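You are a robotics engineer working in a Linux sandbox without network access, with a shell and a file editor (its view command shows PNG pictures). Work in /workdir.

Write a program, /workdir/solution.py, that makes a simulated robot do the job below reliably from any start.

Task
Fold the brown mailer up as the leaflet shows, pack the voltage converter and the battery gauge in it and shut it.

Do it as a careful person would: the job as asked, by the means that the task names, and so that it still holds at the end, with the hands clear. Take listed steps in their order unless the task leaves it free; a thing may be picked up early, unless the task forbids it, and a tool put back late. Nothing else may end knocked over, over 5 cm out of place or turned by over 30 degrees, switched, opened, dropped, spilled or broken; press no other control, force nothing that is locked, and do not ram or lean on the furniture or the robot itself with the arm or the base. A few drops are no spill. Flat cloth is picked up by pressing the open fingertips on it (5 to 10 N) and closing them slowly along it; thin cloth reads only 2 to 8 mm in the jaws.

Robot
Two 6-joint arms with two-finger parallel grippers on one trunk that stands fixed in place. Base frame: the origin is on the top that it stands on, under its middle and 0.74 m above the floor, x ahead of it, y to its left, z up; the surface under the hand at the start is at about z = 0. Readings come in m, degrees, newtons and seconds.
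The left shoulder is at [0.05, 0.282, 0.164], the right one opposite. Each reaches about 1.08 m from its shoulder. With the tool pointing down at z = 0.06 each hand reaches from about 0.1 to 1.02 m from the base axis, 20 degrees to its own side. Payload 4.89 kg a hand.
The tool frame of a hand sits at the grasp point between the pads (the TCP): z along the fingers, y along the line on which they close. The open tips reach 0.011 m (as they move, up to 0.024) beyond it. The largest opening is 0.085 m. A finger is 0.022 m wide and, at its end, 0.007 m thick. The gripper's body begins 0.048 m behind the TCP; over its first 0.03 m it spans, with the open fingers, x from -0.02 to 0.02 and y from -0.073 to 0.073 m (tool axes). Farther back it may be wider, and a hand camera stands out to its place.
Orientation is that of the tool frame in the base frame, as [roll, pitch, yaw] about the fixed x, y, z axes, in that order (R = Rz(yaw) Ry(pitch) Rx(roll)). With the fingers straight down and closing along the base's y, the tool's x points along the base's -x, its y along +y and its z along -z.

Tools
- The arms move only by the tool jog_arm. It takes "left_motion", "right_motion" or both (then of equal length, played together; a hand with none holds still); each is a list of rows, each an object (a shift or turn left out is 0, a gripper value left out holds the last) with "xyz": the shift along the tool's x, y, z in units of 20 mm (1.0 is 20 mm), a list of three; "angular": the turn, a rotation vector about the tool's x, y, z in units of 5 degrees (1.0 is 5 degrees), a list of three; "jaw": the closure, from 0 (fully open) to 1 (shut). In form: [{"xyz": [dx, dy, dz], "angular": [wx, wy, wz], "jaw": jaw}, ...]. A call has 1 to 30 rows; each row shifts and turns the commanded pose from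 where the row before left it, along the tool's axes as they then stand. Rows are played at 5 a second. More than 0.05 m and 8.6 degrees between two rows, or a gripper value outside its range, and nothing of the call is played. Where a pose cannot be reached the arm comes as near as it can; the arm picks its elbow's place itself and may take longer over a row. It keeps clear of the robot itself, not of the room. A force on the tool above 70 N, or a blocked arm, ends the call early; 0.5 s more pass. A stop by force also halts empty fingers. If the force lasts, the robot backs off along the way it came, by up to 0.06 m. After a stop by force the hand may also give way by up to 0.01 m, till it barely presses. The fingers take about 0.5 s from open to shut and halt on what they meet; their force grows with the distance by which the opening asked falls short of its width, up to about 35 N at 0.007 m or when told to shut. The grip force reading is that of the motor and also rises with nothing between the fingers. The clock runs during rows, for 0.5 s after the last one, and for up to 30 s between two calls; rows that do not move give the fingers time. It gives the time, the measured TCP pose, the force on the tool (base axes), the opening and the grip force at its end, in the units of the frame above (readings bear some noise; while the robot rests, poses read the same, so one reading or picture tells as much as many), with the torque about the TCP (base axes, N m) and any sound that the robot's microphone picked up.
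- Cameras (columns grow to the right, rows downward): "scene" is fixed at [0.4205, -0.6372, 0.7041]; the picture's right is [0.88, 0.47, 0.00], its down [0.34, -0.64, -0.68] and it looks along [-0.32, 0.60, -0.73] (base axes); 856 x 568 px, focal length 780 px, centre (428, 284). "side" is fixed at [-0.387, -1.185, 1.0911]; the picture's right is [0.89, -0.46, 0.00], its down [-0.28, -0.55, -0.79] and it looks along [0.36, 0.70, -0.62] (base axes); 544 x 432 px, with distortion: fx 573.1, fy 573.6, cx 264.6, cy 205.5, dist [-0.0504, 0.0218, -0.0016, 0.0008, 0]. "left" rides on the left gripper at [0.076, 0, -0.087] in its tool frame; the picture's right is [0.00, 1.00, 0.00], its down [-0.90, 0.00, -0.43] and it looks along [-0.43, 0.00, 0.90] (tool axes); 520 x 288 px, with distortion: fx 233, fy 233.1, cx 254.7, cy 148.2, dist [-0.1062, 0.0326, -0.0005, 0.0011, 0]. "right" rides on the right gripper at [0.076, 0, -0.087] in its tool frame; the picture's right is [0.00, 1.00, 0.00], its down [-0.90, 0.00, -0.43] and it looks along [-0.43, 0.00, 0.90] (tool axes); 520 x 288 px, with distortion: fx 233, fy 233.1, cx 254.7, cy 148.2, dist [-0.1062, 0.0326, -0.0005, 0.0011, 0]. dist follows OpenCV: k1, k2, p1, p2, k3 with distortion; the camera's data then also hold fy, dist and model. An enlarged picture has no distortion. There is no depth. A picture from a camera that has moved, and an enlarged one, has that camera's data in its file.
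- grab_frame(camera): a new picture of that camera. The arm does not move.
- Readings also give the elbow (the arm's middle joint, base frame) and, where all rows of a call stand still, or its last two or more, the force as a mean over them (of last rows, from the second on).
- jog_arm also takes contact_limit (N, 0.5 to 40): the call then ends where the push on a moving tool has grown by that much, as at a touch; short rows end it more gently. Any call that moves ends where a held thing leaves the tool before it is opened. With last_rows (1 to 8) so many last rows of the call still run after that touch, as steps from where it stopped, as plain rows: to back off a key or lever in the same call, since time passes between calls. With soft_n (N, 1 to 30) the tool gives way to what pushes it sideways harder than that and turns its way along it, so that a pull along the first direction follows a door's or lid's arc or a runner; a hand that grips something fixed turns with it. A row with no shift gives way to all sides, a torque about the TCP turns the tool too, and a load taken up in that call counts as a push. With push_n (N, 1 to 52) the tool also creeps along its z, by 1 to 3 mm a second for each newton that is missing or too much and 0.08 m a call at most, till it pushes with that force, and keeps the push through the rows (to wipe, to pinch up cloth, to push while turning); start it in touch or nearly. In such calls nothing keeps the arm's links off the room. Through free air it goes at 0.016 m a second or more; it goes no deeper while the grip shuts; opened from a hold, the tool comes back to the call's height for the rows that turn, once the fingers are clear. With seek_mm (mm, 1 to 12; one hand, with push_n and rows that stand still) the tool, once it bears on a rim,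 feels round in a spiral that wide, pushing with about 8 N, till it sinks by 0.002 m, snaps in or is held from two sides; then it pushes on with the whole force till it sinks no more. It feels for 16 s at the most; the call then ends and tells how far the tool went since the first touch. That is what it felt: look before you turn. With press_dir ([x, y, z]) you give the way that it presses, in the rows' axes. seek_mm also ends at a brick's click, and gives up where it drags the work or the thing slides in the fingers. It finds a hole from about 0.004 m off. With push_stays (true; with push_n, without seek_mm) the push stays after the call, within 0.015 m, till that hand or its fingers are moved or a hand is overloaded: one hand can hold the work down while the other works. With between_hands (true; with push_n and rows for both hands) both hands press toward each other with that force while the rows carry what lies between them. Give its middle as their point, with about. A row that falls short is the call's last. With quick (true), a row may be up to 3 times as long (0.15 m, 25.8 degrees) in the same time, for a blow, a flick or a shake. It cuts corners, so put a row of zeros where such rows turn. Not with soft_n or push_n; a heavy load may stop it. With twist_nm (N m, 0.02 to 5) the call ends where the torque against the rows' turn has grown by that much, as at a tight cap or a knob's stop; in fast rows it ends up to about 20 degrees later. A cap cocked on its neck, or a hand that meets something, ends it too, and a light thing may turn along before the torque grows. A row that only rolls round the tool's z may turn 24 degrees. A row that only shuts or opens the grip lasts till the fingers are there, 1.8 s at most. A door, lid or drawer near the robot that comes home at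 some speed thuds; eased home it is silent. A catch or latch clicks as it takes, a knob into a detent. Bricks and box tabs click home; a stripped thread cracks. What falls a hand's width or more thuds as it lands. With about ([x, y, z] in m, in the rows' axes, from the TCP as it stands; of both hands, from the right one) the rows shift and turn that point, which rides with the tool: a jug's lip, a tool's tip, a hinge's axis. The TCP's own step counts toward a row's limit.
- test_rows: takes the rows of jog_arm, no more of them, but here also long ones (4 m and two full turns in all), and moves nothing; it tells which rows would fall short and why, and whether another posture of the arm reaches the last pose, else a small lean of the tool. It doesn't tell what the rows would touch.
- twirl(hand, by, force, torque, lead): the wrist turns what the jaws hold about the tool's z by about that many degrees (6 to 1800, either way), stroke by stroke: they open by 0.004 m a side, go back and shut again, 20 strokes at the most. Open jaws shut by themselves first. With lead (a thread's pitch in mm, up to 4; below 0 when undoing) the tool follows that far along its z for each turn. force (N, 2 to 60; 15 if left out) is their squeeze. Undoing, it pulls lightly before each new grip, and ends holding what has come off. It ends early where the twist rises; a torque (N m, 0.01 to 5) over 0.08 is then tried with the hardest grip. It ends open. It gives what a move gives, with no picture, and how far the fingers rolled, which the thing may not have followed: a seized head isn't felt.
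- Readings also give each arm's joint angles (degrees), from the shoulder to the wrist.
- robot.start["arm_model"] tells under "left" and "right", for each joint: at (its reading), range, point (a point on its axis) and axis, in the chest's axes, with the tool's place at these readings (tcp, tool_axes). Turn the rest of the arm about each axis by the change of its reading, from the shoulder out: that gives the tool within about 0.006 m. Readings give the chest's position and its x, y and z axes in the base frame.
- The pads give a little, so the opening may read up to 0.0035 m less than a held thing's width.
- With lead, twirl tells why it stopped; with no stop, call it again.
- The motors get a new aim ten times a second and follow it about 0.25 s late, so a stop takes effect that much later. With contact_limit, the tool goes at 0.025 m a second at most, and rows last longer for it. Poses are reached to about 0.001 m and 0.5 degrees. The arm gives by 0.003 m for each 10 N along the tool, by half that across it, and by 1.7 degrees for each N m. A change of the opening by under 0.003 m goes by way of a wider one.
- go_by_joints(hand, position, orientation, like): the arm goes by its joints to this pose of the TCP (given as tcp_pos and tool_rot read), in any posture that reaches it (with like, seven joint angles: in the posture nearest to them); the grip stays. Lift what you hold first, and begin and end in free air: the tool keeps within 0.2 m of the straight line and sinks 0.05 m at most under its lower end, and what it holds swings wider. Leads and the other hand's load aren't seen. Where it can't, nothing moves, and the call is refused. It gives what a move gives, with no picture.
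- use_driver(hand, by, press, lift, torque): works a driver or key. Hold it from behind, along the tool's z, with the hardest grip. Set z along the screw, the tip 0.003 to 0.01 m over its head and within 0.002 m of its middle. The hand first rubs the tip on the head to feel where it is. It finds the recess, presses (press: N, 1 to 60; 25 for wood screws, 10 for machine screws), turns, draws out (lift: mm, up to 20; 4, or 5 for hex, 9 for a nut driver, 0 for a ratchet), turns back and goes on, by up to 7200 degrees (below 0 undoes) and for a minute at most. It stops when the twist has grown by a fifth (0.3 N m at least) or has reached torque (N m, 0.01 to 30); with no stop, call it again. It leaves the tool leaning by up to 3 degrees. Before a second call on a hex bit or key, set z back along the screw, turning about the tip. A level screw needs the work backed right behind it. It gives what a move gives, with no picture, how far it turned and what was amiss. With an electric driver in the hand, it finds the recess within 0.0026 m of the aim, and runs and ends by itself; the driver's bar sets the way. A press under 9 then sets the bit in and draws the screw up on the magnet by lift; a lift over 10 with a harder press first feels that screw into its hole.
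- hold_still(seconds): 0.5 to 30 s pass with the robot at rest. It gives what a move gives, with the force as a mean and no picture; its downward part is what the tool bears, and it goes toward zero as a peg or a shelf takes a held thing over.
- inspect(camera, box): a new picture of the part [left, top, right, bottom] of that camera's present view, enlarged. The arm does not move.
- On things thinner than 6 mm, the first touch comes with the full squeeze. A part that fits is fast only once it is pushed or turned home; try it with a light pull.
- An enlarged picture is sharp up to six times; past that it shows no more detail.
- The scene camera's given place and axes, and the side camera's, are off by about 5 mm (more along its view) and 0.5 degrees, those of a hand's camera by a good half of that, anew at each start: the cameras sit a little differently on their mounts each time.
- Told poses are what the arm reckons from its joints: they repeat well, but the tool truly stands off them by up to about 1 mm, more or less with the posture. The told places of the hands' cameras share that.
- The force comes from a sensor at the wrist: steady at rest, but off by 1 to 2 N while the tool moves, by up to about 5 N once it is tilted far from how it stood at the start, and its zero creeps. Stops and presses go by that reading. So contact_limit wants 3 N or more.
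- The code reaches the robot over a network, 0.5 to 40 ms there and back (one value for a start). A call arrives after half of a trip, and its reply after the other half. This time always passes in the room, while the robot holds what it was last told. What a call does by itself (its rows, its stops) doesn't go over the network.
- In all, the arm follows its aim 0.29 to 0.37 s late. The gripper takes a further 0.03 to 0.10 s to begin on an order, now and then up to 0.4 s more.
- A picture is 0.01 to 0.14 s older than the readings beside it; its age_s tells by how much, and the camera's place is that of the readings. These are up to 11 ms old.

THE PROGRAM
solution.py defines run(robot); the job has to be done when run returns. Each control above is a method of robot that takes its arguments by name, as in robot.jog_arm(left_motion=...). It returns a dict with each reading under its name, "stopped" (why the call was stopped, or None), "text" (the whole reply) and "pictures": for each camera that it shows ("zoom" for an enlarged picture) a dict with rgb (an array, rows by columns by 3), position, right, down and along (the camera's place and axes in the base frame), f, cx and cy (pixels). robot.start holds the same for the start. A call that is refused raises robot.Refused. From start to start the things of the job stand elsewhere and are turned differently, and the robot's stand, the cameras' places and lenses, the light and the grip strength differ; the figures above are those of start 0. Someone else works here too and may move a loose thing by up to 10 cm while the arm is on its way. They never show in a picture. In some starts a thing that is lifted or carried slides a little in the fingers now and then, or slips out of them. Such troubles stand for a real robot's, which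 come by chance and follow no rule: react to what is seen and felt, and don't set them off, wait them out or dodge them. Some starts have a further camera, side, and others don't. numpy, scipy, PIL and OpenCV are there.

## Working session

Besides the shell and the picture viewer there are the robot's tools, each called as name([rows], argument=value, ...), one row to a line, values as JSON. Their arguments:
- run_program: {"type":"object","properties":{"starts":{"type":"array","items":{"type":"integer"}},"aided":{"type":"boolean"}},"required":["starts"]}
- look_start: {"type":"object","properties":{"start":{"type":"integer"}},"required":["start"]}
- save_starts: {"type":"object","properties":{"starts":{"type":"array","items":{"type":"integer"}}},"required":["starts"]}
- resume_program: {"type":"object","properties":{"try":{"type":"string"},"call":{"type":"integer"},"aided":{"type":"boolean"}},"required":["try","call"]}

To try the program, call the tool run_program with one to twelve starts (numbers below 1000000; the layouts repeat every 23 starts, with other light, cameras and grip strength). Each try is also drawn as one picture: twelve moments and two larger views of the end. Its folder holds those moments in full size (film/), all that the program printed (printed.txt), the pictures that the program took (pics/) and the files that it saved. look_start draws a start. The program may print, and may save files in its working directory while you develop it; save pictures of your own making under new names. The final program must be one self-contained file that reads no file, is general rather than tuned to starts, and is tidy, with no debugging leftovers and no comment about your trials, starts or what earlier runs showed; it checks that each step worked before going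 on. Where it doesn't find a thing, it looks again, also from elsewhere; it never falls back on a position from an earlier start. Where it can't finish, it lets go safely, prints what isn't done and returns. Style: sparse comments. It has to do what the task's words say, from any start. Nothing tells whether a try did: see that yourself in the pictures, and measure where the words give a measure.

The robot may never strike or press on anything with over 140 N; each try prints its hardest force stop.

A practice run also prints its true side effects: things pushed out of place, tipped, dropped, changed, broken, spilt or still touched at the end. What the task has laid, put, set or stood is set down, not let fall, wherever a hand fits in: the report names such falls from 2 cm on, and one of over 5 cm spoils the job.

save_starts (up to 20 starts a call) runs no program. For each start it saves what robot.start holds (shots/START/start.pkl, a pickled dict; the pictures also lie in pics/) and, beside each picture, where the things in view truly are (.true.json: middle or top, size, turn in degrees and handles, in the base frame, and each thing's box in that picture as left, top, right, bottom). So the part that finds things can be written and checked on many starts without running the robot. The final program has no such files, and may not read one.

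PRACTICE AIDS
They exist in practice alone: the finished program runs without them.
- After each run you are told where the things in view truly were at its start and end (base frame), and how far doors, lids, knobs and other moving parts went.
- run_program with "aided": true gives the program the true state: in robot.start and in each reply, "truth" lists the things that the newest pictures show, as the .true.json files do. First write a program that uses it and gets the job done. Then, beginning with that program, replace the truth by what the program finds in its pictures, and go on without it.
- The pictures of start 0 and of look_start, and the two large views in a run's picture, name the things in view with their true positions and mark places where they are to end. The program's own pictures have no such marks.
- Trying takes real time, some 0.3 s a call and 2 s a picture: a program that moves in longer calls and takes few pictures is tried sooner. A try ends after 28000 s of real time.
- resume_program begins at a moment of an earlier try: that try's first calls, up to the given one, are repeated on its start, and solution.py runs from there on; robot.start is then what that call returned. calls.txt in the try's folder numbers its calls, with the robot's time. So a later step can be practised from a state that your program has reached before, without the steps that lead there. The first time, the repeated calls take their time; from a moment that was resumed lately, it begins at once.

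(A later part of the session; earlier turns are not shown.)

```bash
cd /workdir; cat src/40_strokes.py
```

```text
# ---- strokes of the hands

def tip_corner(R, jaw, direction):
    """The point of the fingertips' ends that lies farthest along a direction (tool frame)."""
    d = np.tanh(30 * (direction @ R))
    return vec(0.011 * d[0], (0.0425 * (1 - jaw) + 0.007) * d[1], reach_of(jaw))


def tip_at(point, R, direction, jaw=1.0):
    return pose_at(point, R, tip_corner(R, jaw, direction), jaw)


def carried(pose, source, target):
    """Where a hand that holds the mailer is once the mailer has gone from source to target."""
    return target.at(*source.local(pose[0])), target.R @ source.R.T @ pose[1], pose[2]


def swung(pose, pivot, axis, degrees):
    R = turn(axis, degrees)
    return pivot + R @ (pose[0] - pivot), R @ pose[1], pose[2]


def push_arc(hinge, out, x, radii, angles, leans):
    """A fingertip behind a panel, driving it round its crease while the hand leans outward."""
    path = []
    for radius, a, lean in np.broadcast(radii, angles, leans):
        along, normal = cos(a) * out + sin(a) * Z, cos(a) * Z - sin(a) * out
        path.append(tip_at(hinge + radius * along - CARD / 2 * normal, upright(x, lean, out), normal if a > 90 else -out))
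    return path


def press_paths(spots, away, height=0.03):
    """Ways to come down on a spot with the shut fingers, the wrist leaning away."""
    return [[tip_at(spot + z * Z, upright(turn(Z, roll) @ away, lean, turn(Z, way) @ away), -Z) for z in (height, 0.007, 0)]
            for lean in (12, 27) for way in (0, 45, -45, 90, -90) for spot in spots for roll in (0, 90, 180, 270)]


def top_paths(mailer, end, u, v, leans, slants):
    """Ways to come down on the top of a rolled wall."""
    out = end * mailer.u
    return [[pose_at(mailer.at(end * u, v, z), turn(mailer.u, slant) @ upright(x, lean, out), vec(0, 0, reach_of(1))) for z in (0.095, 0.072, 0.065)]
            for lean in leans for slant in slants for x in (-mailer.v, mailer.v, out)]


def front_grips(mailer, end, leans):
    """Ways to pinch the front wall toward one end: above it and on it."""
    (R, shift), angle = mailer.frames()['front'], mailer.folds['front'] - mailer.folds['floor']
    along, spot = -R[:, 1], R @ vec(0.035 * end, -HINGE_V - 0.024, CARD / 2) + shift
    return [[pose_at(spot + back * along, turn(mailer.u, 90 - angle) @ upright(x * mailer.u, lean, end * mailer.u), vec(0, 0, 0.024), jaw)
             for back, jaw in ((0.055, jaw_for(0.03)), (0, jaw_for(0.03)), (0, 1.0))] for lean in leans for x in (end, -end)]


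def pinchable(mailer):
    return mailer.folds['front'] > 45 and mailer.folds['lid'] < 66


def sliding_grips(mailer, direction):
    """Ways to take hold of the mailer to slide it: by its front wall, else with the fingertips behind an edge."""
    if pinchable(mailer):
        return [grip for lean in (0, 15, 28) for end in (1, -1) for grip in front_grips(mailer, end, [lean])]
    front = HINGE_V + 0.0595 * cos(mailer.folds['front'])
    if mailer.folds['front'] > 45:
        spots, jaw, leans = ((0.0895, 0), (-0.0895, 0), (0, HINGE_V), (0, -front)), jaw_for(0.06), (0, 15)
    else:
        spots, jaw, leans = ((0.2117, 0.035), (-0.2117, 0.035), (0, 0.263), (0.02, -front)), 1, (0, -12, -24)
    return [[tip_at(mailer.at(*spot, z) + away * out, upright(turn(Z, roll) @ out, lean, out), -out, jaw) for away, z in ((0.014, 0.04), (0.014, 0.01), (0, 0))]
            for spot, out in zip(spots, (mailer.u, -mailer.u, mailer.v, -mailer.v)) if out @ direction < -0.85
            for lean in leans for roll in (0, 180, 90, 270)[:4 if jaw == 1 else 2]]


def pry_paths(mailer, u):
    """Beside the flat front wall's edge, and up with it."""
    out = -mailer.v
    return [push_arc(mailer.at(u, -HINGE_V, CARD / 2), out, x, (0.0675, 0.06, 0.06), (6, 0, 50), 0) for x in (out, -out)]


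def front_paths(mailer, end):
    """Under the raised front wall and over to the inside."""
    out, angles = -mailer.v, np.linspace(max(10, mailer.folds['front'] - 10), 138, 22)
    for u, x, lean in itertools.product((0.035, 0.06), (-out, out), (30, 18, 8)):
        hinge = mailer.at(end * u, -HINGE_V, CARD / 2)
        arc = push_arc(hinge, out, x, 0.05, angles, np.interp(angles, (0, 90, 138), (20, lean, 6)))
        yield [shifted(arc[0], 0.02 * out)] + arc


def back_paths(mailer, end):
    """Under the raised tuck flap, over to the front, then down the back wall to overbend its crease and off again."""
    out, first = mailer.v, max(4, mailer.folds['back'] - 6)
    for lean, u, x in itertools.product((28, 20, 12), (0.035, 0), (out, -out)):
        hinge, angles = mailer.at(u * end, HINGE_V, CARD / 2), np.linspace(first, 136, 28)
        radii = np.interp(angles, (first, first + 36), (0.2115 - 0.0235 * np.tan(np.radians(lean)), 0.198))
        arc = push_arc(hinge, out, x, radii, angles, np.interp(angles, (first, 35, 70, 120), (lean, lean, 30, 0)))
        arc += push_arc(hinge, out, x, np.linspace(0.198, 0.048, 8), np.linspace(136, 126, 8), 10)
        angles = np.r_[130:163:4, 158:93:-8]
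        arc += push_arc(hinge, out, x, 0.048, angles, np.interp(angles, (94, 126, 150), (30, 10, 0)))
        yield [shifted(arc[0], 0.02 * out + 0.004 * Z)] + arc + [shifted(arc[-1], 0.025 * out + 0.01 * Z)]


def finger_against(point, R, normal, toward, jaw):
    """A fingertip's side just touching a face; of open jaws, the finger that lies toward a direction."""
    y, thick = (0, 0.007) if jaw == 1 else (np.sign(toward @ R[:, 1]) * (0.0425 * (1 - jaw) + 0.0035), 0.0035)
    depth = abs(normal @ R[:, 0]) * 0.011 + abs(normal @ R[:, 1]) * thick
    return pose_at(point - depth * normal, R, vec(0, y, reach_of(jaw)), jaw)


# jaw, turn of the hand at the start and the end, lean outward and to the front at the start and the end, height
SWEEPS = {'front ear': [(1, (90, 90), (14, 0), (8, 14), 0.03), (1, (270, 270), (14, 10), (5, 28), 0.03), (1, (0, 90), (14, 0), (8, 14), 0.03)],
          'back ear': [(1, (0, 90), (42, 0), (15, 30), 0.022), (1, (0, 90), (36, 0), (15, 30), 0.016),
                       (0, (90, 90), (34, 0), (10, 28), 0.035), (0, (270, 270), (34, 0), (10, 35), 0.035)],
          'wing': [(jaw, (roll, roll), (lean, 0), (8, 28), 0.108) for jaw, lean in ((0, 14), (1, 20)) for roll in (90, 270)]}


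def sweep_paths(mailer, panel, last_angle):
    """Ways for a fingertip to sweep an ear or a wing round, from behind its wall to the inside, and to let it go."""
    name, end = panel
    side, out = -1 if name == 'front ear' else 1, end * mailer.u
    first_angle = min(0, mailer.folds[panel]) - 20
    angles = np.linspace(first_angle, last_angle, int((last_angle - first_angle) / 10) + 1)
    stages = [{panel: a} for a in angles]
    if name == 'wing':
        # The lid gives way to the push, first forward and then back.
        back, lid = mailer.folds['back'], mailer.folds['lid']
        for stage, a in zip(stages, angles):
            stage['back'] = np.interp(a, (0, 30, 100, 160), (back, 91, 91, 86))
            stage['lid'] = np.interp(a, (0, 45, 100, 160), (lid, max(lid, 6), max(lid, 5), lid / 2 - 3))
    frames = [mailer.folded(stage).frames()[panel] for stage in stages]
    for jaw, rolls, first, last, height in SWEEPS[name]:
        path = []
        for t, (R, shift) in zip(np.interp(angles, (40, 135), (0, 1)), frames):
            roll, lean, slant = vec(rolls[0], *first) * (1 - t) + vec(rolls[1], *last) * t
            axes = turn(mailer.u, slant) @ upright(cos(roll) * out - sin(roll) * mailer.v, lean, out)
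            point = R @ vec(end * (PANELS[panel][1] + 0.04 - 0.003 * t), side * (HINGE_V + height), 0) + shift
            path.append(finger_against(point, axes, R[:, 2], -out, jaw))
        yield [shifted(path[0], 0.008 * (out + side * mailer.v))] + path + path[-2:-10:-1] + [shifted(path[-9], 0.015 * out + 0.01 * Z)]


def roll_paths(mailer, end):
    for x, v, slant in ((-1, -0.008, 8), (-1, -0.01, 14), (-1, -0.005, 22), (1, -0.003, 29)):
        yield roll_path(mailer, end, x * mailer.v, v, slant)


def roll_path(mailer, end, x, v, slant):
    """The inner finger raises an end panel and drives it over the ears while the outer one backs it."""
    out = end * mailer.u
    keys = [(0.238, 0.012, 25, None)]
    keys += [(HINGE_U + 0.107 * cos(a) + 0.007, 0.0015 + 0.107 * sin(a), np.interp(a, (40, 85), (25, 15)), None) for a in range(10, 86, 5)]
    for a in range(0, 91, 10):
        u = 0.0845 - 0.046 * sin(a) + 0.0115 * cos(a)
        keys.append((u, 0.0605 + 0.046 * cos(a) + 0.0015 * sin(a), 15, max(u, np.interp(a, (70, 90), (0.098, 0.094)))))
    if mailer.folds['top', end] + mailer.folds['inner', end] > 55:
        # A panel that has sprung back from a roll is taken between the open fingers.
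        keys = [(0.097, 0.139, 35, 0.166), (0.063, 0.089, 35, 0.132), (0.022, 0.092, 35, 0.091), (0.032, 0.074, 24, 0.091)]
    keys += [(0.042, 0.054, 13, 0.091), (0.045, 0.045, 10, 0.0905), (0.047, 0.036, 6, 0.0905), (0.052, 0.03, 3, 0.0905),
             (0.06, 0.027, 0, 0.09), (0.067, 0.028, 0, 0.09), (0.074, 0.032, 0, 0.0897), (0.079, 0.034, 0, 0.0897)]
    path = []
    for u, z, lean, outer in keys:
        R = turn(mailer.u, slant) @ upright(x, lean, out)
        opening = 0 if outer is None else (outer - u) / cos(lean)
        jaw = jaw_for(opening)
        path.append(pose_at(mailer.at(end * u, v, z), R, vec(0, -np.sign(R[:, 1] @ out) * opening / 2, reach_of(jaw)), jaw))
    return path


def flap_paths(mailer, end, back, angles):
    """Pinches the flap from above, draws the back wall to an angle, and turns the flap about its crease."""
    R, shift = mailer.frames()['flap']
    along, hinge = R[:, 1], R @ vec(0.035 * end, 0.21, CARD / 2) + shift
    slant = np.degrees(np.arctan2(-along @ mailer.v, along[2]))
    for lean, x in itertools.product((10, 25, 0), (end, -end)):
        axes = turn(mailer.u, slant) @ upright(x * mailer.u, lean, end * mailer.u)
        above, on = [pose_at(hinge + r * along, axes, vec(0, 0, reach_of(1)), jaw_for(0.076)) for r in (0.065, 0.02)]
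        turned = [swung((*on[:2], 1), hinge, mailer.u, a) for a in angles]
        yield [above, on] + [swung(pose, mailer.at(0, HINGE_V, CARD / 2), mailer.u, back - mailer.folds['back']) for pose in turned]


def shut_paths(mailer, end):
    for u, x in itertools.product((0.01, 0.025, 0.04), (end, -end)):
        yield shut_path(mailer, end * u, x * mailer.u)


def shut_path(mailer, u, x):
    """The front finger folds the flap, the rear one drives the lid; together they tuck the flap in."""
    def face(name, v, lid, flap):
        wall = np.interp(flap, (rest - 20, rest + 20), (min(mailer.folds['back'], 89) - 3, 91))
        R, shift = mailer.folded({'back': wall, 'lid': lid, 'flap': flap}).frames()[name]
        return R @ vec(u, v, 0) + shift, -R[:, 2]

    first, rest, path = mailer.folds['lid'], mailer.folds['flap'], []
    keys = [(first, flap, 0.042, -25) for flap in np.linspace(rest - 20, 95, 10)]
    keys += [(lid, np.interp(lid, (0, 35), (95, 118)), np.interp(lid, (0, 60, 74), (0.042, 0.034, 0.02)), np.interp(lid, (0, 74), (-25, 30)))
             for lid in np.linspace(first, 74, 11)[1:]]
    for lid, flap, reach, slant in keys:
        R = turn(mailer.u, slant) @ upright(x)
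        back = np.sign(R[:, 1] @ mailer.v) * R[:, 1]
        (point, normal), (hinge, rear) = face('flap', 0.21 + reach, lid, flap), face('lid', 0.11, lid, flap)
        point = point + 0.007 * back * (normal @ back > 0)
        opening = np.clip((hinge - point) @ rear / (back @ rear), 0.045 if flap < 90 else 0.02, 0.07)
        path.append(pose_at(point + opening / 2 * back, R, vec(0, 0, reach_of(jaw_for(opening))), jaw_for(opening)))
    reach = (point + opening * back - hinge) @ np.cross(rear, mailer.u) * -1
    for t in np.linspace(0.125, 1, 8):
        lid, opening = 74 + 12 * t, 0.06
        R = turn(mailer.u, 30 - 22 * t) @ upright(x)
        back = np.sign(R[:, 1] @ mailer.v) * R[:, 1]
        point = face('lid', 0.11 + abs(reach), lid, 90)[0]
        path.append(pose_at(point - opening / 2 * back, R, vec(0, 0, reach_of(jaw_for(opening))), jaw_for(opening)))
    return path


def square_paths(mailer, end):
    """Ways to push the front wall of the shut mailer upright."""
    for lean, x in itertools.product((12, 0, 25), (end * mailer.u, -end * mailer.u, mailer.v, -mailer.v)):
        yield [tip_at(mailer.at(0.025 * end, -HINGE_V - away, 0.042), upright(x, lean, -mailer.v), mailer.v) for away in (0.03, 0.014, -0.004)]


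def thing_grips(thing, slants):
    """Ways to grip a block across its width: above it and on it."""
    for spare, lean, side, x, slant in itertools.product((0.024, 0.012), (12, 22, 30, 40), (1, -1), (1, -1), slants):
        R, jaw = turn(thing.along, slant) @ upright(x * thing.along, lean, side * thing.along), jaw_for(thing.width + spare)
        height = 0.0065 + 0.011 * sin(lean) + 0.015 * abs(sin(slant))
        on = pose_at(thing.centre + height * Z, R, vec(0, 0, reach_of(jaw_for(thing.width))), jaw)
        yield [shifted(on, 0.06 * Z), on]


def set_down(grip, thing, spot, height):
    """The poses that lower a gripped block from a height to a spot."""
    R = turn(Z, spot.yaw - thing.yaw)
    down = spot.centre + R @ (grip[0] - thing.centre), R @ grip[1], jaw_for(thing.width + 0.004)
    return [shifted(down, height * Z), down]


def slots(mailer, thing, ends):
    """Where a block may lie across the mailer toward these ends."""
    return [Block(mailer.at(end * (0.048 - 0.6 * thing.width), 0.004, 0), mailer.yaw + yaw, thing.length, thing.width)
            for end in ends for yaw in (90, -90)]
```

```bash
cd /workdir; cat src/10_geometry.py src/35_room.py
```

```text
"""Folds the roll-end mailer, packs the converter and the gauge in it and shuts it."""
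import contextlib
import heapq
import itertools
import re

import cv2
import numpy as np
from scipy import ndimage
from scipy.optimize import least_squares
from scipy.spatial import cKDTree
from scipy.spatial.distance import cdist
from scipy.spatial.transform import Rotation

SIDE = {'left': 1, 'right': -1}
OTHER = {'left': 'right', 'right': 'left'}


class Trouble(Exception):
    pass


class Cramped(Trouble):
    pass


def vec(*values):
    return np.array(values, float)


X, Y, Z = np.eye(3)


def unit(v):
    return v / np.linalg.norm(v)


def turn(axis, degrees):
    return cv2.Rodrigues(unit(axis) * np.radians(degrees))[0]


def cos(degrees):
    return np.cos(np.radians(degrees))


def sin(degrees):
    return np.sin(np.radians(degrees))


def wrap(degrees, period=360):
    return (degrees + period / 2) % period - period / 2


def rotvec(R):
    return Rotation.from_matrix(R).as_rotvec()


def upright(x, lean=0, toward=X):
    """Tool axes: fingers down, camera toward x, then the wrist leaned toward a direction."""
    x = unit(vec(x[0], x[1], 0))
    return turn(np.cross(Z, toward), lean) @ np.column_stack([x, np.cross(x, Z), -Z])


def reach_of(jaw):
    """How far the fingertips stand beyond the TCP."""
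    return 0.011 + 0.0132 * (1 - (1 - jaw) ** 2)


def jaw_for(opening):
    return float(np.clip(1 - opening / 0.085, 0, 1))


def pose_at(point, R, local, jaw=1.0):
    """The pose (position, axes, jaw) that brings a point of the tool to a place."""
    return point - R @ local, R, jaw


def between(a, b, step=0.04, swing=8.0, extra_roll=0):
    """Poses that lead from a to b; the roll about the tool's z may go the long way round."""
    axis = np.cross(a[1][:, 2], b[1][:, 2])
    tilt = np.degrees(np.arctan2(np.linalg.norm(axis), a[1][:, 2] @ b[1][:, 2]))
    axis = axis if tilt > 1e-6 else Z
    rest = (turn(axis, tilt) @ a[1]).T @ b[1]
    roll = np.degrees(np.arctan2(rest[1, 0], rest[0, 0]))
    roll -= np.sign(roll) * extra_roll
    n = int(max(1, np.ceil(np.linalg.norm(b[0] - a[0]) / step), np.ceil(np.hypot(tilt, roll) / swing)))
    return [(a[0] + (b[0] - a[0]) * t, turn(axis, tilt * t) @ a[1] @ turn(Z, roll * t), a[2] + (b[2] - a[2]) * t)
            for t in np.arange(1, n + 1) / n]


def through(poses, **limits):
    return [p for a, b in zip(poses, poses[1:]) for p in between(a, b, **limits)]


def shifted(pose, shift):
    return pose[0] + shift, pose[1], pose[2]


# ---- the robot as balls (x, y, z, radius)

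def chain(a, b, radius, n):
    points = a[..., None, :] + (b - a)[..., None, :] * np.linspace(0, 1, n)[:, None]
    return np.concatenate([points, np.full((*points.shape[:-1], 1), radius)], -1)


POST = np.vstack([chain(vec(0, 0, 0.008), vec(0, 0, 0.035), 0.046, 3), chain(vec(-0.06, 0, 0.09), vec(0.035, 0, 0.09), 0.034, 5),
                  chain(vec(0, 0, 0.1), vec(-0.12, 0, 0.8), 0.023, 28)])
ARM_FEET = np.vstack([chain(vec(0.06, y, 0), vec(0.06, y, 0.2), radius, n)[:k] for y in (0.42, -0.42) for radius, n, k in ((0.088, 2, 1), (0.068, 6, 6))])
NOTHING = np.zeros((0, 4))
PADS = 6  # so many of a hand's first balls are its pads
ELBOW_ROOM = 0.27, 0.64, 0.61  # how far the arms may swing out behind, beside and ahead of the stand
AMPLE = 0.03


def hand_shape(jaw):
    w, tip = 0.0425 * (1 - jaw), reach_of(jaw)
    finger = [(0.005, w + 0.003, tip - 0.007, 0.006), (-0.005, w + 0.003, tip - 0.007, 0.006), (0, w + 0.004, tip - 0.019, 0.011),
              (0, w + 0.008, tip - 0.034, 0.013), (0, 0.016 + 0.85 * w, tip - 0.05, 0.015), (0, 0.03 + 0.6 * w, -0.042, 0.017),
              (0, 0.045 + 0.24 * w, -0.062, 0.019), (0, 0.02, -0.068, 0.022), (0, 0.025, -0.09, 0.022)]
    balls = [(x, s * y, z, r) for x, y, z, r in finger for s in (1, -1)]
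    balls += [(-0.038, 0, -0.096, 0.02), (-0.038, 0, -0.112, 0.02), (0.082, 0, -0.098, 0.026), (0.05, 0, -0.115, 0.014)]
    return balls + [(0, 0, z, 0.04) for z in (-0.125, -0.15, -0.18, -0.21, -0.242, -0.265)]


HAND_SHAPES = np.array([hand_shape(jaw) for jaw in np.linspace(0, 1, 101)])


def hand_balls(path, shape=None):
    p, R, jaw = map(np.array, zip(*path))
    balls = HAND_SHAPES[np.rint(jaw * 100).astype(int)] if shape is None else np.tile(shape, (len(p), 1, 1))
    balls[..., :3] = p[:, None] + balls[..., :3] @ R.transpose(0, 2, 1)
    return balls


def arm_balls(hand, path):
    """For each pose the balls of the arm's upper and lower part; and how far the path stays from the arm's limits."""
    p, R, _ = map(np.array, zip(*path))
    s = SIDE[hand]
    shoulder, wrist = np.tile(vec(0.06, 0.42 * s, 0.164), (len(p), 1)), p - 0.242 * R[..., 2]
    dx, dy, _ = (wrist - shoulder).T
    out = np.hypot(dx, dy)
    pan = np.arctan2(dy, dx) + s * np.arcsin(0.134 / np.maximum(out, 0.135))
    ahead, inward = np.stack([np.cos(pan), np.sin(pan), 0 * pan], 1), s * np.stack([np.sin(pan), -np.cos(pan), 0 * pan], 1)
    link = s * np.cross(inward, R[..., 2])
    bent = np.linalg.norm(link, axis=1)
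    link /= bent[:, None] + 1e-9
    bend = wrist - 0.1 * link
    x, z = ((bend - shoulder) * ahead).sum(1), (bend - shoulder)[:, 2]
    span = np.hypot(x, z)
    last = np.unwrap(np.arctan2(-s * (R[..., 1] * link).sum(1), -(R[..., 0] * link).sum(1)))
    lift = np.arctan2(x, z) - np.arccos(np.clip((span ** 2 + 0.425 ** 2 - 0.392 ** 2) / (2 * 0.425 * span), -1, 1))
    elbow = shoulder + 0.425 * (np.sin(lift)[:, None] * ahead + np.cos(lift)[:, None] * Z)
    upper = [chain(shoulder - 0.08 * Z, shoulder + 0.02 * Z, 0.065, 3), chain(shoulder + 0.06 * inward, shoulder + 0.158 * inward, 0.06, 3),
             chain(shoulder + 0.138 * inward, elbow + 0.138 * inward, 0.052, 9), chain(elbow + 0.15 * inward, elbow + 0.02 * inward, 0.057, 4)]
    forearm = elbow + 0.007 * inward, bend - 0.127 * inward
    lower = [chain(forearm[0], 1.055 * forearm[1] - 0.055 * forearm[0], 0.046, 11), chain(bend - 0.147 * inward, bend, 0.042, 5),
             chain(bend - 0.02 * link, wrist, 0.042, 4)]
    slack = np.min([out - 0.17, bent - 0.4, span - 0.17, 0.795 - span, 0.15 * (np.radians(171) - abs(last))])
    return np.hstack(upper), np.hstack(lower), slack


def all_balls(hand, path):
    return np.hstack([hand_balls(path), *arm_balls(hand, path)[:2]]).reshape(-1, 4)


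def bulk(hand, path):
    """The arm as the robot reckons it when it keeps its arms apart: stouter, and with open fingers."""
    upper, lower, _ = arm_balls(hand, path)
    parts = hand_balls(path), hand_balls([(p, R, 0) for p, R, _ in path])[:, :16], lower[:, 11:], lower[:, :11], upper
    return np.hstack([part + vec(0, 0, 0, more) for part, more in zip(parts, (0.002, -0.005, 0.004, 0.01, 0.032))]).reshape(-1, 4)


def gap(a, b):
    """The least distance between two sets of balls, up to AMPLE."""
    a = a.reshape(-1, 4)
    for _ in range(3):
        if not len(b):
            return AMPLE
        low, high = (b[:, :3] - b[:, 3:]).min(0) - AMPLE, (b[:, :3] + b[:, 3:]).max(0) + AMPLE
        a, b = b, a[np.all((a[:, :3] + a[:, 3:] > low) & (a[:, :3] - a[:, 3:] < high), 1)]
    return (cdist(a[:, :3], b[:, :3]) - a[:, 3:] - b[:, 3]).min(initial=AMPLE)


def clearance(hand, path, hard, bodies=NOTHING, load=None, enough=-1.0):
    """The least room along a path; bodies are the other arm's, load is what the hand holds."""
    upper, lower, least = arm_balls(hand, path)
    if least < enough:
        return least
    own = hand_balls(path)
    apart = np.linalg.norm(own[:, :, None, :3] - upper[:, None, :, :3], axis=3) - own[:, :, None, 3] - upper[:, None, :, 3] - 0.014
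    x, y, z, radius = np.hstack([own[:, PADS:], lower, upper]).T
    least = min(least, apart.min(), (z - radius).min() + 0.01, *(limit - (way + radius).max() for limit, way in zip(ELBOW_ROOM, (-x, abs(y), x))))
    if load is not None:
        own = np.hstack([own, hand_balls(path, load)])
    firm = np.column_stack([hard[:, :3], np.maximum(hard[:, 3], 0.003)])
    for part, others in (own, POST), (own, hard), *itertools.product((lower, upper), (POST, firm)):
        if least >= enough:
            least = min(least, gap(part, others))
    if least >= enough and len(bodies):
        least = min(least, gap(bulk(hand, path), bodies), gap(own, bodies))
    return least


def sampled(path, count=12):
    return path[::max(1, len(path) // count)] + path[-1:]


# ---- the mailer: u along its length, v toward the lid, from the middle of its floor

CARD = 0.003
HINGE_V, HINGE_U, EAR_U = 0.0515, 0.088, 0.085


def mirrored(half):
    return half + [(-u, v) for u, v in half[::-1]]


def make_panels():
    """name: (parent, distance of the hinge from the middle, outward direction, outline in the flat blank)."""
    notch = [(0.011 * cos(a), -0.111 + 0.011 * sin(a)) for a in (0, 30, 60)]
    corner = [(0.0524 + 0.02 * cos(a), 0.243 + 0.02 * sin(a)) for a in (0, 30, 60, 90)]
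    panels = {'floor': (None, HINGE_V, Y, mirrored([(0.088, -0.0515), (0.088, 0.0515)])),
              'front': ('floor', HINGE_V, -Y, mirrored(notch[::-1] + [(0.085, -0.111), (0.085, -0.0515)])),
              'back': ('floor', HINGE_V, Y, mirrored([(0.085, 0.0515), (0.085, 0.11)])),
              'lid': ('back', 0.11, Y, mirrored([(0.0778, 0.11), (0.0778, 0.21)])),
              'flap': ('lid', 0.21, Y, mirrored([(0.0724, 0.21)] + corner))}
    ear = [(0.085, 0.0545), (0.1327, 0.0545), (0.1327, 0.0935), (0.1074, 0.107), (0.085, 0.109)]
    wing = [(0.0778, 0.113), (0.0837, 0.114), (0.096, 0.12), (0.1117, 0.1335), (0.1268, 0.154), (0.1268, 0.1864), (0.0778, 0.204)]
    inner = [(0.154, 0.0486), (0.2117, 0.0455), (0.2117, 0.009), (0.2144, 0.009)]
    for s in (1, -1):
        ends = {'outer': ('floor', HINGE_U, [(0.088, -0.0529), (0.147, -0.0529), (0.147, 0.0529), (0.088, 0.0529)]),
                'top': (('outer', s), 0.147, [(0.147, -0.0529), (0.154, -0.0486), (0.154, 0.0486), (0.147, 0.0529)]),
                'inner': (('top', s), 0.154, [(u, -v) for u, v in inner] + inner[::-1]),
                'front ear': ('front', EAR_U, [(u, -v) for u, v in ear[::-1]]),
                'back ear': ('back', EAR_U, ear), 'wing': ('lid', 0.077, wing)}
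        for name, (parent, hinge, outline) in ends.items():
            panels[name, s] = (parent, hinge, s * X, [(s * u, v) for u, v in outline[::s]])
    return {name: (*rest, np.array([(u, v, CARD / 2) for u, v in outline])) for name, (*rest, outline) in panels.items()}


PANELS = make_panels()


def spread(outline, step):
    """Points on and within an outline."""
    rim = [a + (b - a) * t for a, b in zip(outline, np.roll(outline, -1, 0))
           for t in np.arange(0, 1, step / max(step, np.linalg.norm(b - a)))]
    low, high = outline.min(0), outline.max(0)
    grid = [vec(u, v, low[2]) for u in np.arange(low[0] + step, high[0], step) for v in np.arange(low[1] + step, high[1], step)]
    return np.array(rim + [p for p in grid if cv2.pointPolygonTest(outline[:, :2].astype('f4'), (p[0], p[1]), False) > 0])


PANEL_POINTS = {name: spread(panel[3], 0.012) for name, panel in PANELS.items()}


class Mailer:
    """Where the mailer lies and how far each crease is folded (degrees); the floor's is minus the back's while it rests on its lid."""

    def __init__(self, x, y, yaw, folds=None):
        self.centre, self.yaw, self.R = vec(x, y, 0), yaw, turn(Z, yaw)
        self.folds = {**dict.fromkeys(PANELS, 0), **(folds or {})}
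        self.u, self.v = self.R[:, 0], self.R[:, 1]

    def at(self, u, v, z):
        return self.centre + self.R @ vec(u, v, z)

    def local(self, point):
        return (point - self.centre) @ self.R

    def moved(self, x, y, yaw):
        return Mailer(x, y, yaw, self.folds)

    def near(self, other, distance, degrees):
        return np.linalg.norm(self.centre - other.centre) < distance and abs(wrap(self.yaw - other.yaw)) < degrees

    def folded(self, folds):
        return Mailer(*self.centre[:2], self.yaw, {**self.folds, **folds})

    def frames(self):
        """For each panel, the turn and shift that take it from the flat blank to its place."""
        frames = {None: (self.R, self.centre)}
        for name, (parent, hinge, out, _) in PANELS.items():
            R, t = frames[parent]
            fold, pivot = turn(np.cross(out, Z), self.folds[name]), hinge * out + CARD / 2 * Z
            frames[name] = R @ fold, t + R @ (pivot - fold @ pivot)
        return frames

    def balls(self, without=()):
        frames = self.frames()
        points = np.vstack([p @ frames[n][0].T + frames[n][1] for n, p in PANEL_POINTS.items() if n not in without])
        return np.column_stack([points, np.full(len(points), CARD / 2)])


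# ---- finding the other things by colour: wood is warm, the tray blue, all else neutral

SIZES = (0.064, 0.04), (0.058, 0.032)  # of the converter and the gauge
THING_HEIGHT, TRAY_RIM = 0.017, 0.012


def blueness(view, channel=2):
    rgb = cv2.GaussianBlur(view.rgb.astype('f4'), (0, 0), 0.7) + 8
    return np.log(rgb[..., channel] / rgb[..., 0])


def mosaic(views, images, xs, ys, heights, mailer=None):
    """From above: the mean over the views of the least value at these heights; NaN where none sees it."""
    total, count, top = 0, 0, plane(xs, ys, heights[-1])
    for view, image in zip(views, images):
        values, free = zip(*[view.flattened(image.astype('f4'), plane(xs, ys, z)) for z in heights])
        weight = np.all(free, 0) / np.linalg.norm(top - view.place()[0], axis=2) ** 3
        if mailer:
            weight[weight > 0] *= in_sight(view, mailer, top[weight > 0])
        total, count = total + np.min(values, 0) * weight, count + weight
    return np.where(count > 0, total / np.maximum(count, 1e-9), np.nan)


class Block:
    """An upright cuboid; yaw is the direction of its length."""

    def __init__(self, centre, yaw, length, width):
        self.centre, self.yaw, self.length, self.width = vec(*centre[:2], 0), yaw, length, width
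        self.size, (self.along, self.across) = (length, width), turn(Z, yaw)[:, :2].T

    def covers(self, points, margin=0):
        d = points - self.centre
        return (abs(d @ self.along) < self.length / 2 + margin) & (abs(d @ self.across) < self.width / 2 + margin)

    def balls(self, radius, z, step=0.01, hollow=False):
        a, b = [np.linspace(radius - size / 2, size / 2 - radius, int(size / step) + 1) for size in (self.length, self.width)]
        cells = [(i, j) for i in a for j in b if not hollow or i in a[[0, -1]] or j in b[[0, -1]]]
        return np.array([(*(self.centre + i * self.along + j * self.across + z * Z), radius) for i, j in cells])

    def load(self, pose):
        """The block's balls in the frame of the hand that grips it."""
        balls = self.balls(0.009, 0.01)
        return np.column_stack([(balls[:, :3] - pose[0]) @ pose[1], balls[:, 3]])


def blocks_in(mask, xs, ys):
    """The rectangles round the patches of a mask, each with the share that the patch fills."""
    step = xs[1] - xs[0]
    for contour in cv2.findContours(mask.astype(np.uint8), cv2.RETR_EXTERNAL, cv2.CHAIN_APPROX_NONE)[0]:
        (i, j), (a, b), angle = cv2.minAreaRect(contour[..., ::-1].copy())
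        if a * b > 0:
            block = Block((xs[0] + i * step, ys[0] + j * step), angle + 90 * (b > a), (max(a, b) + 0.5) * step, (min(a, b) + 0.5) * step)
            yield block, cv2.contourArea(contour) / (a * b)


def disc(size):
    return cv2.getStructuringElement(cv2.MORPH_ELLIPSE, (size, size))


class Bench:
    """The table's extent, the leaflet and the tray, from views that cover them."""

    def __init__(self, views):
        xs, ys = np.arange(-0.35, 0.7, 0.004), np.arange(-0.44, 0.44, 0.004)
        near = plane(np.arange(0.03, 0.28, 0.01), np.arange(-0.3, 0.3, 0.01), 0)
        self.wood = {}
        for name in {view.name for view in views}:
            seen = [view.at(blueness(view), near) for view in views if view.name == name]
            self.wood[name] = np.percentile(np.concatenate([tint[free] for tint, free in seen]), 40)
        wood = mosaic(views, [self.tint(view) < 0.25 for view in views], xs, ys, [0])
        rows = ndimage.label(((wood > 0.5).sum(1) > 0.2 * np.isfinite(wood).sum(1)) | np.isnan(wood).all(1))[0]
        self.depth = xs[rows == rows[np.searchsorted(xs, 0.15)]][[0, -1]]
        paper = mosaic(views, [(abs(self.tint(view) - 0.5) < 0.25) - 0.5 for view in views], xs, ys, [0])
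        paper[(xs < self.depth[0] + 0.03) | (xs > self.depth[1] - 0.03)] = 0
        self.leaflet = self.find_leaflet(np.nan_to_num(paper), xs, ys)
        self.tray = self.find_tray(views)

    def tint(self, view):
        return blueness(view) - self.wood[view.name]

    def neutral(self, view):
        """How much each pixel looks like the things' grey and black, or like the gauge's green and red."""
        tint, green = self.tint(view), blueness(view, 1) - 0.4 * blueness(view)
        odd = abs(green - np.median(green)) - 0.13
        return np.clip(np.minimum(np.maximum(tint - 0.2, odd), 0.85 - tint) * 7 + 0.5, 0, 1)

    def holds(self, points, margin):
        return bool(np.all((points[..., 0] > self.depth[0] + margin) & (points[..., 0] < self.depth[1] - margin)))

    @staticmethod
    def find_leaflet(paper, xs, ys):
        """The middle of the leaflet's foot and the direction in which it leans back."""
        cells, found = plane(*[np.arange(-66, 67) * (xs[1] - xs[0])] * 2, 0), []
        for yaw in np.arange(0, 360, 2.0):
            back, along = np.moveaxis(cells @ turn(Z, yaw)[:, :2], -1, 0)
            sign = np.where((back > 0) & (abs(along) < 0.21), 1, -1) * (abs(back) < 0.02) * (abs(along) < 0.25)
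            score = cv2.filter2D(paper, -1, sign.astype(float), borderType=cv2.BORDER_CONSTANT)
            away = plane(xs, ys, 0) - 0.15 * X
            score[away @ turn(Z, yaw)[:, 0] < np.maximum(0.15, 0.75 * np.linalg.norm(away, axis=2))] = 0
            i, j = np.unravel_index(score.argmax(), score.shape)
            found.append((score[i, j], xs[i], ys[j], yaw))
        return max(found)[1:]

    def find_tray(self, views):
        xs, ys = np.arange(-0.2, 0.5, 0.002), np.arange(-0.44, 0.44, 0.002)
        blue = mosaic(views, [self.tint(view) > 0.95 for view in views], xs, ys, [TRAY_RIM - 0.002]) > 0.5
        blue[(xs < self.depth[0]) | (xs > self.depth[1])] = False
        blue = cv2.morphologyEx(cv2.morphologyEx(blue.astype(np.uint8), cv2.MORPH_OPEN, disc(3)), cv2.MORPH_CLOSE, disc(25))
        trays = [block for block, _ in blocks_in(blue, xs, ys) if block.width > 0.06]
        return max(trays, key=lambda block: block.width * block.length, default=None)

    def thing_votes(self, views, mailer, xs, ys):
        """From above: 1 where something neutral lies, 0 where not, and little where that cannot be told."""
        votes = np.nan_to_num(mosaic(views, [self.neutral(view) for view in views], xs, ys, [0.004, THING_HEIGHT], mailer), nan=0.25)
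        barred = (plane(xs, ys, 0)[..., :2] - self.leaflet[:2]) @ turn(Z, self.leaflet[2])[:2, 0] > -0.01
        barred[(xs < self.depth[0] + 0.005) | (xs > self.depth[1] - 0.005)] = True
        for x, y, _, radius in (POST[0], *ARM_FEET):
            barred |= np.hypot(xs[:, None] - x, ys - y) < radius + 0.004
        return np.where(barred, 0.25, votes).astype('f4')

    def find_things(self, views, mailer, sizes, centre=(0.15, 0), reach=(0.3, 0.42), step=0.002):
        """For each size the likeliest block within reach of a point, with how well it stands out (up to 1)."""
        xs, ys = [np.arange(c - r, c + r, step) for c, r in zip(centre, reach)]
        votes, yaws = self.thing_votes(views, mailer, xs, ys), np.arange(0, 180, 3)
        cells, maps = plane(*[step * np.arange(-int(0.05 / step), int(0.05 / step) + 1)] * 2, 0), {}
        for size in sizes:
            scores = []
            for yaw in yaws:
                beyond = (abs(cells @ turn(Z, yaw)[:, :2]) - vec(*size) / 2).max(2)
                inside = np.clip(0.5 - beyond / step, 0, 1)
                ring = np.clip(0.5 - (beyond - 0.009) / step, 0, 1) - inside
                scores.append(cv2.filter2D(votes, -1, inside / inside.sum() - ring / ring.sum(), borderType=cv2.BORDER_REPLICATE))
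            maps[size] = np.max(scores, 0), yaws[np.argmax(scores, 0)]
        choices = []
        for order in itertools.permutations(sizes):
            found, taken = [], np.zeros(votes.shape, bool)
            for size in order:
                i, j = np.unravel_index(np.where(taken, -1, maps[size][0]).argmax(), votes.shape)
                found.append((maps[size][0][i, j], Block((xs[i], ys[j]), maps[size][1][i, j], *size)))
                taken |= found[-1][1].covers(plane(xs, ys, 0), 0.014)
            choices.append(found)
        return max(choices, key=lambda found: sum(score for score, _ in found))

    def leaflet_balls(self):
        x, y, yaw = self.leaflet
        face = [(0.013 + 0.141 * t, a, 0.265 * t - 0.007, 0.017) for a in np.linspace(-0.2, 0.2, 25) for t in np.linspace(0.04, 0.98, 19)]
        balls = np.array(face + [(0.056, a, 0, 0.06) for a in np.linspace(-0.156, 0.156, 21)])
        return np.column_stack([balls[:, :3] @ turn(Z, yaw).T + vec(x, y, 0), balls[:, 3]])
```

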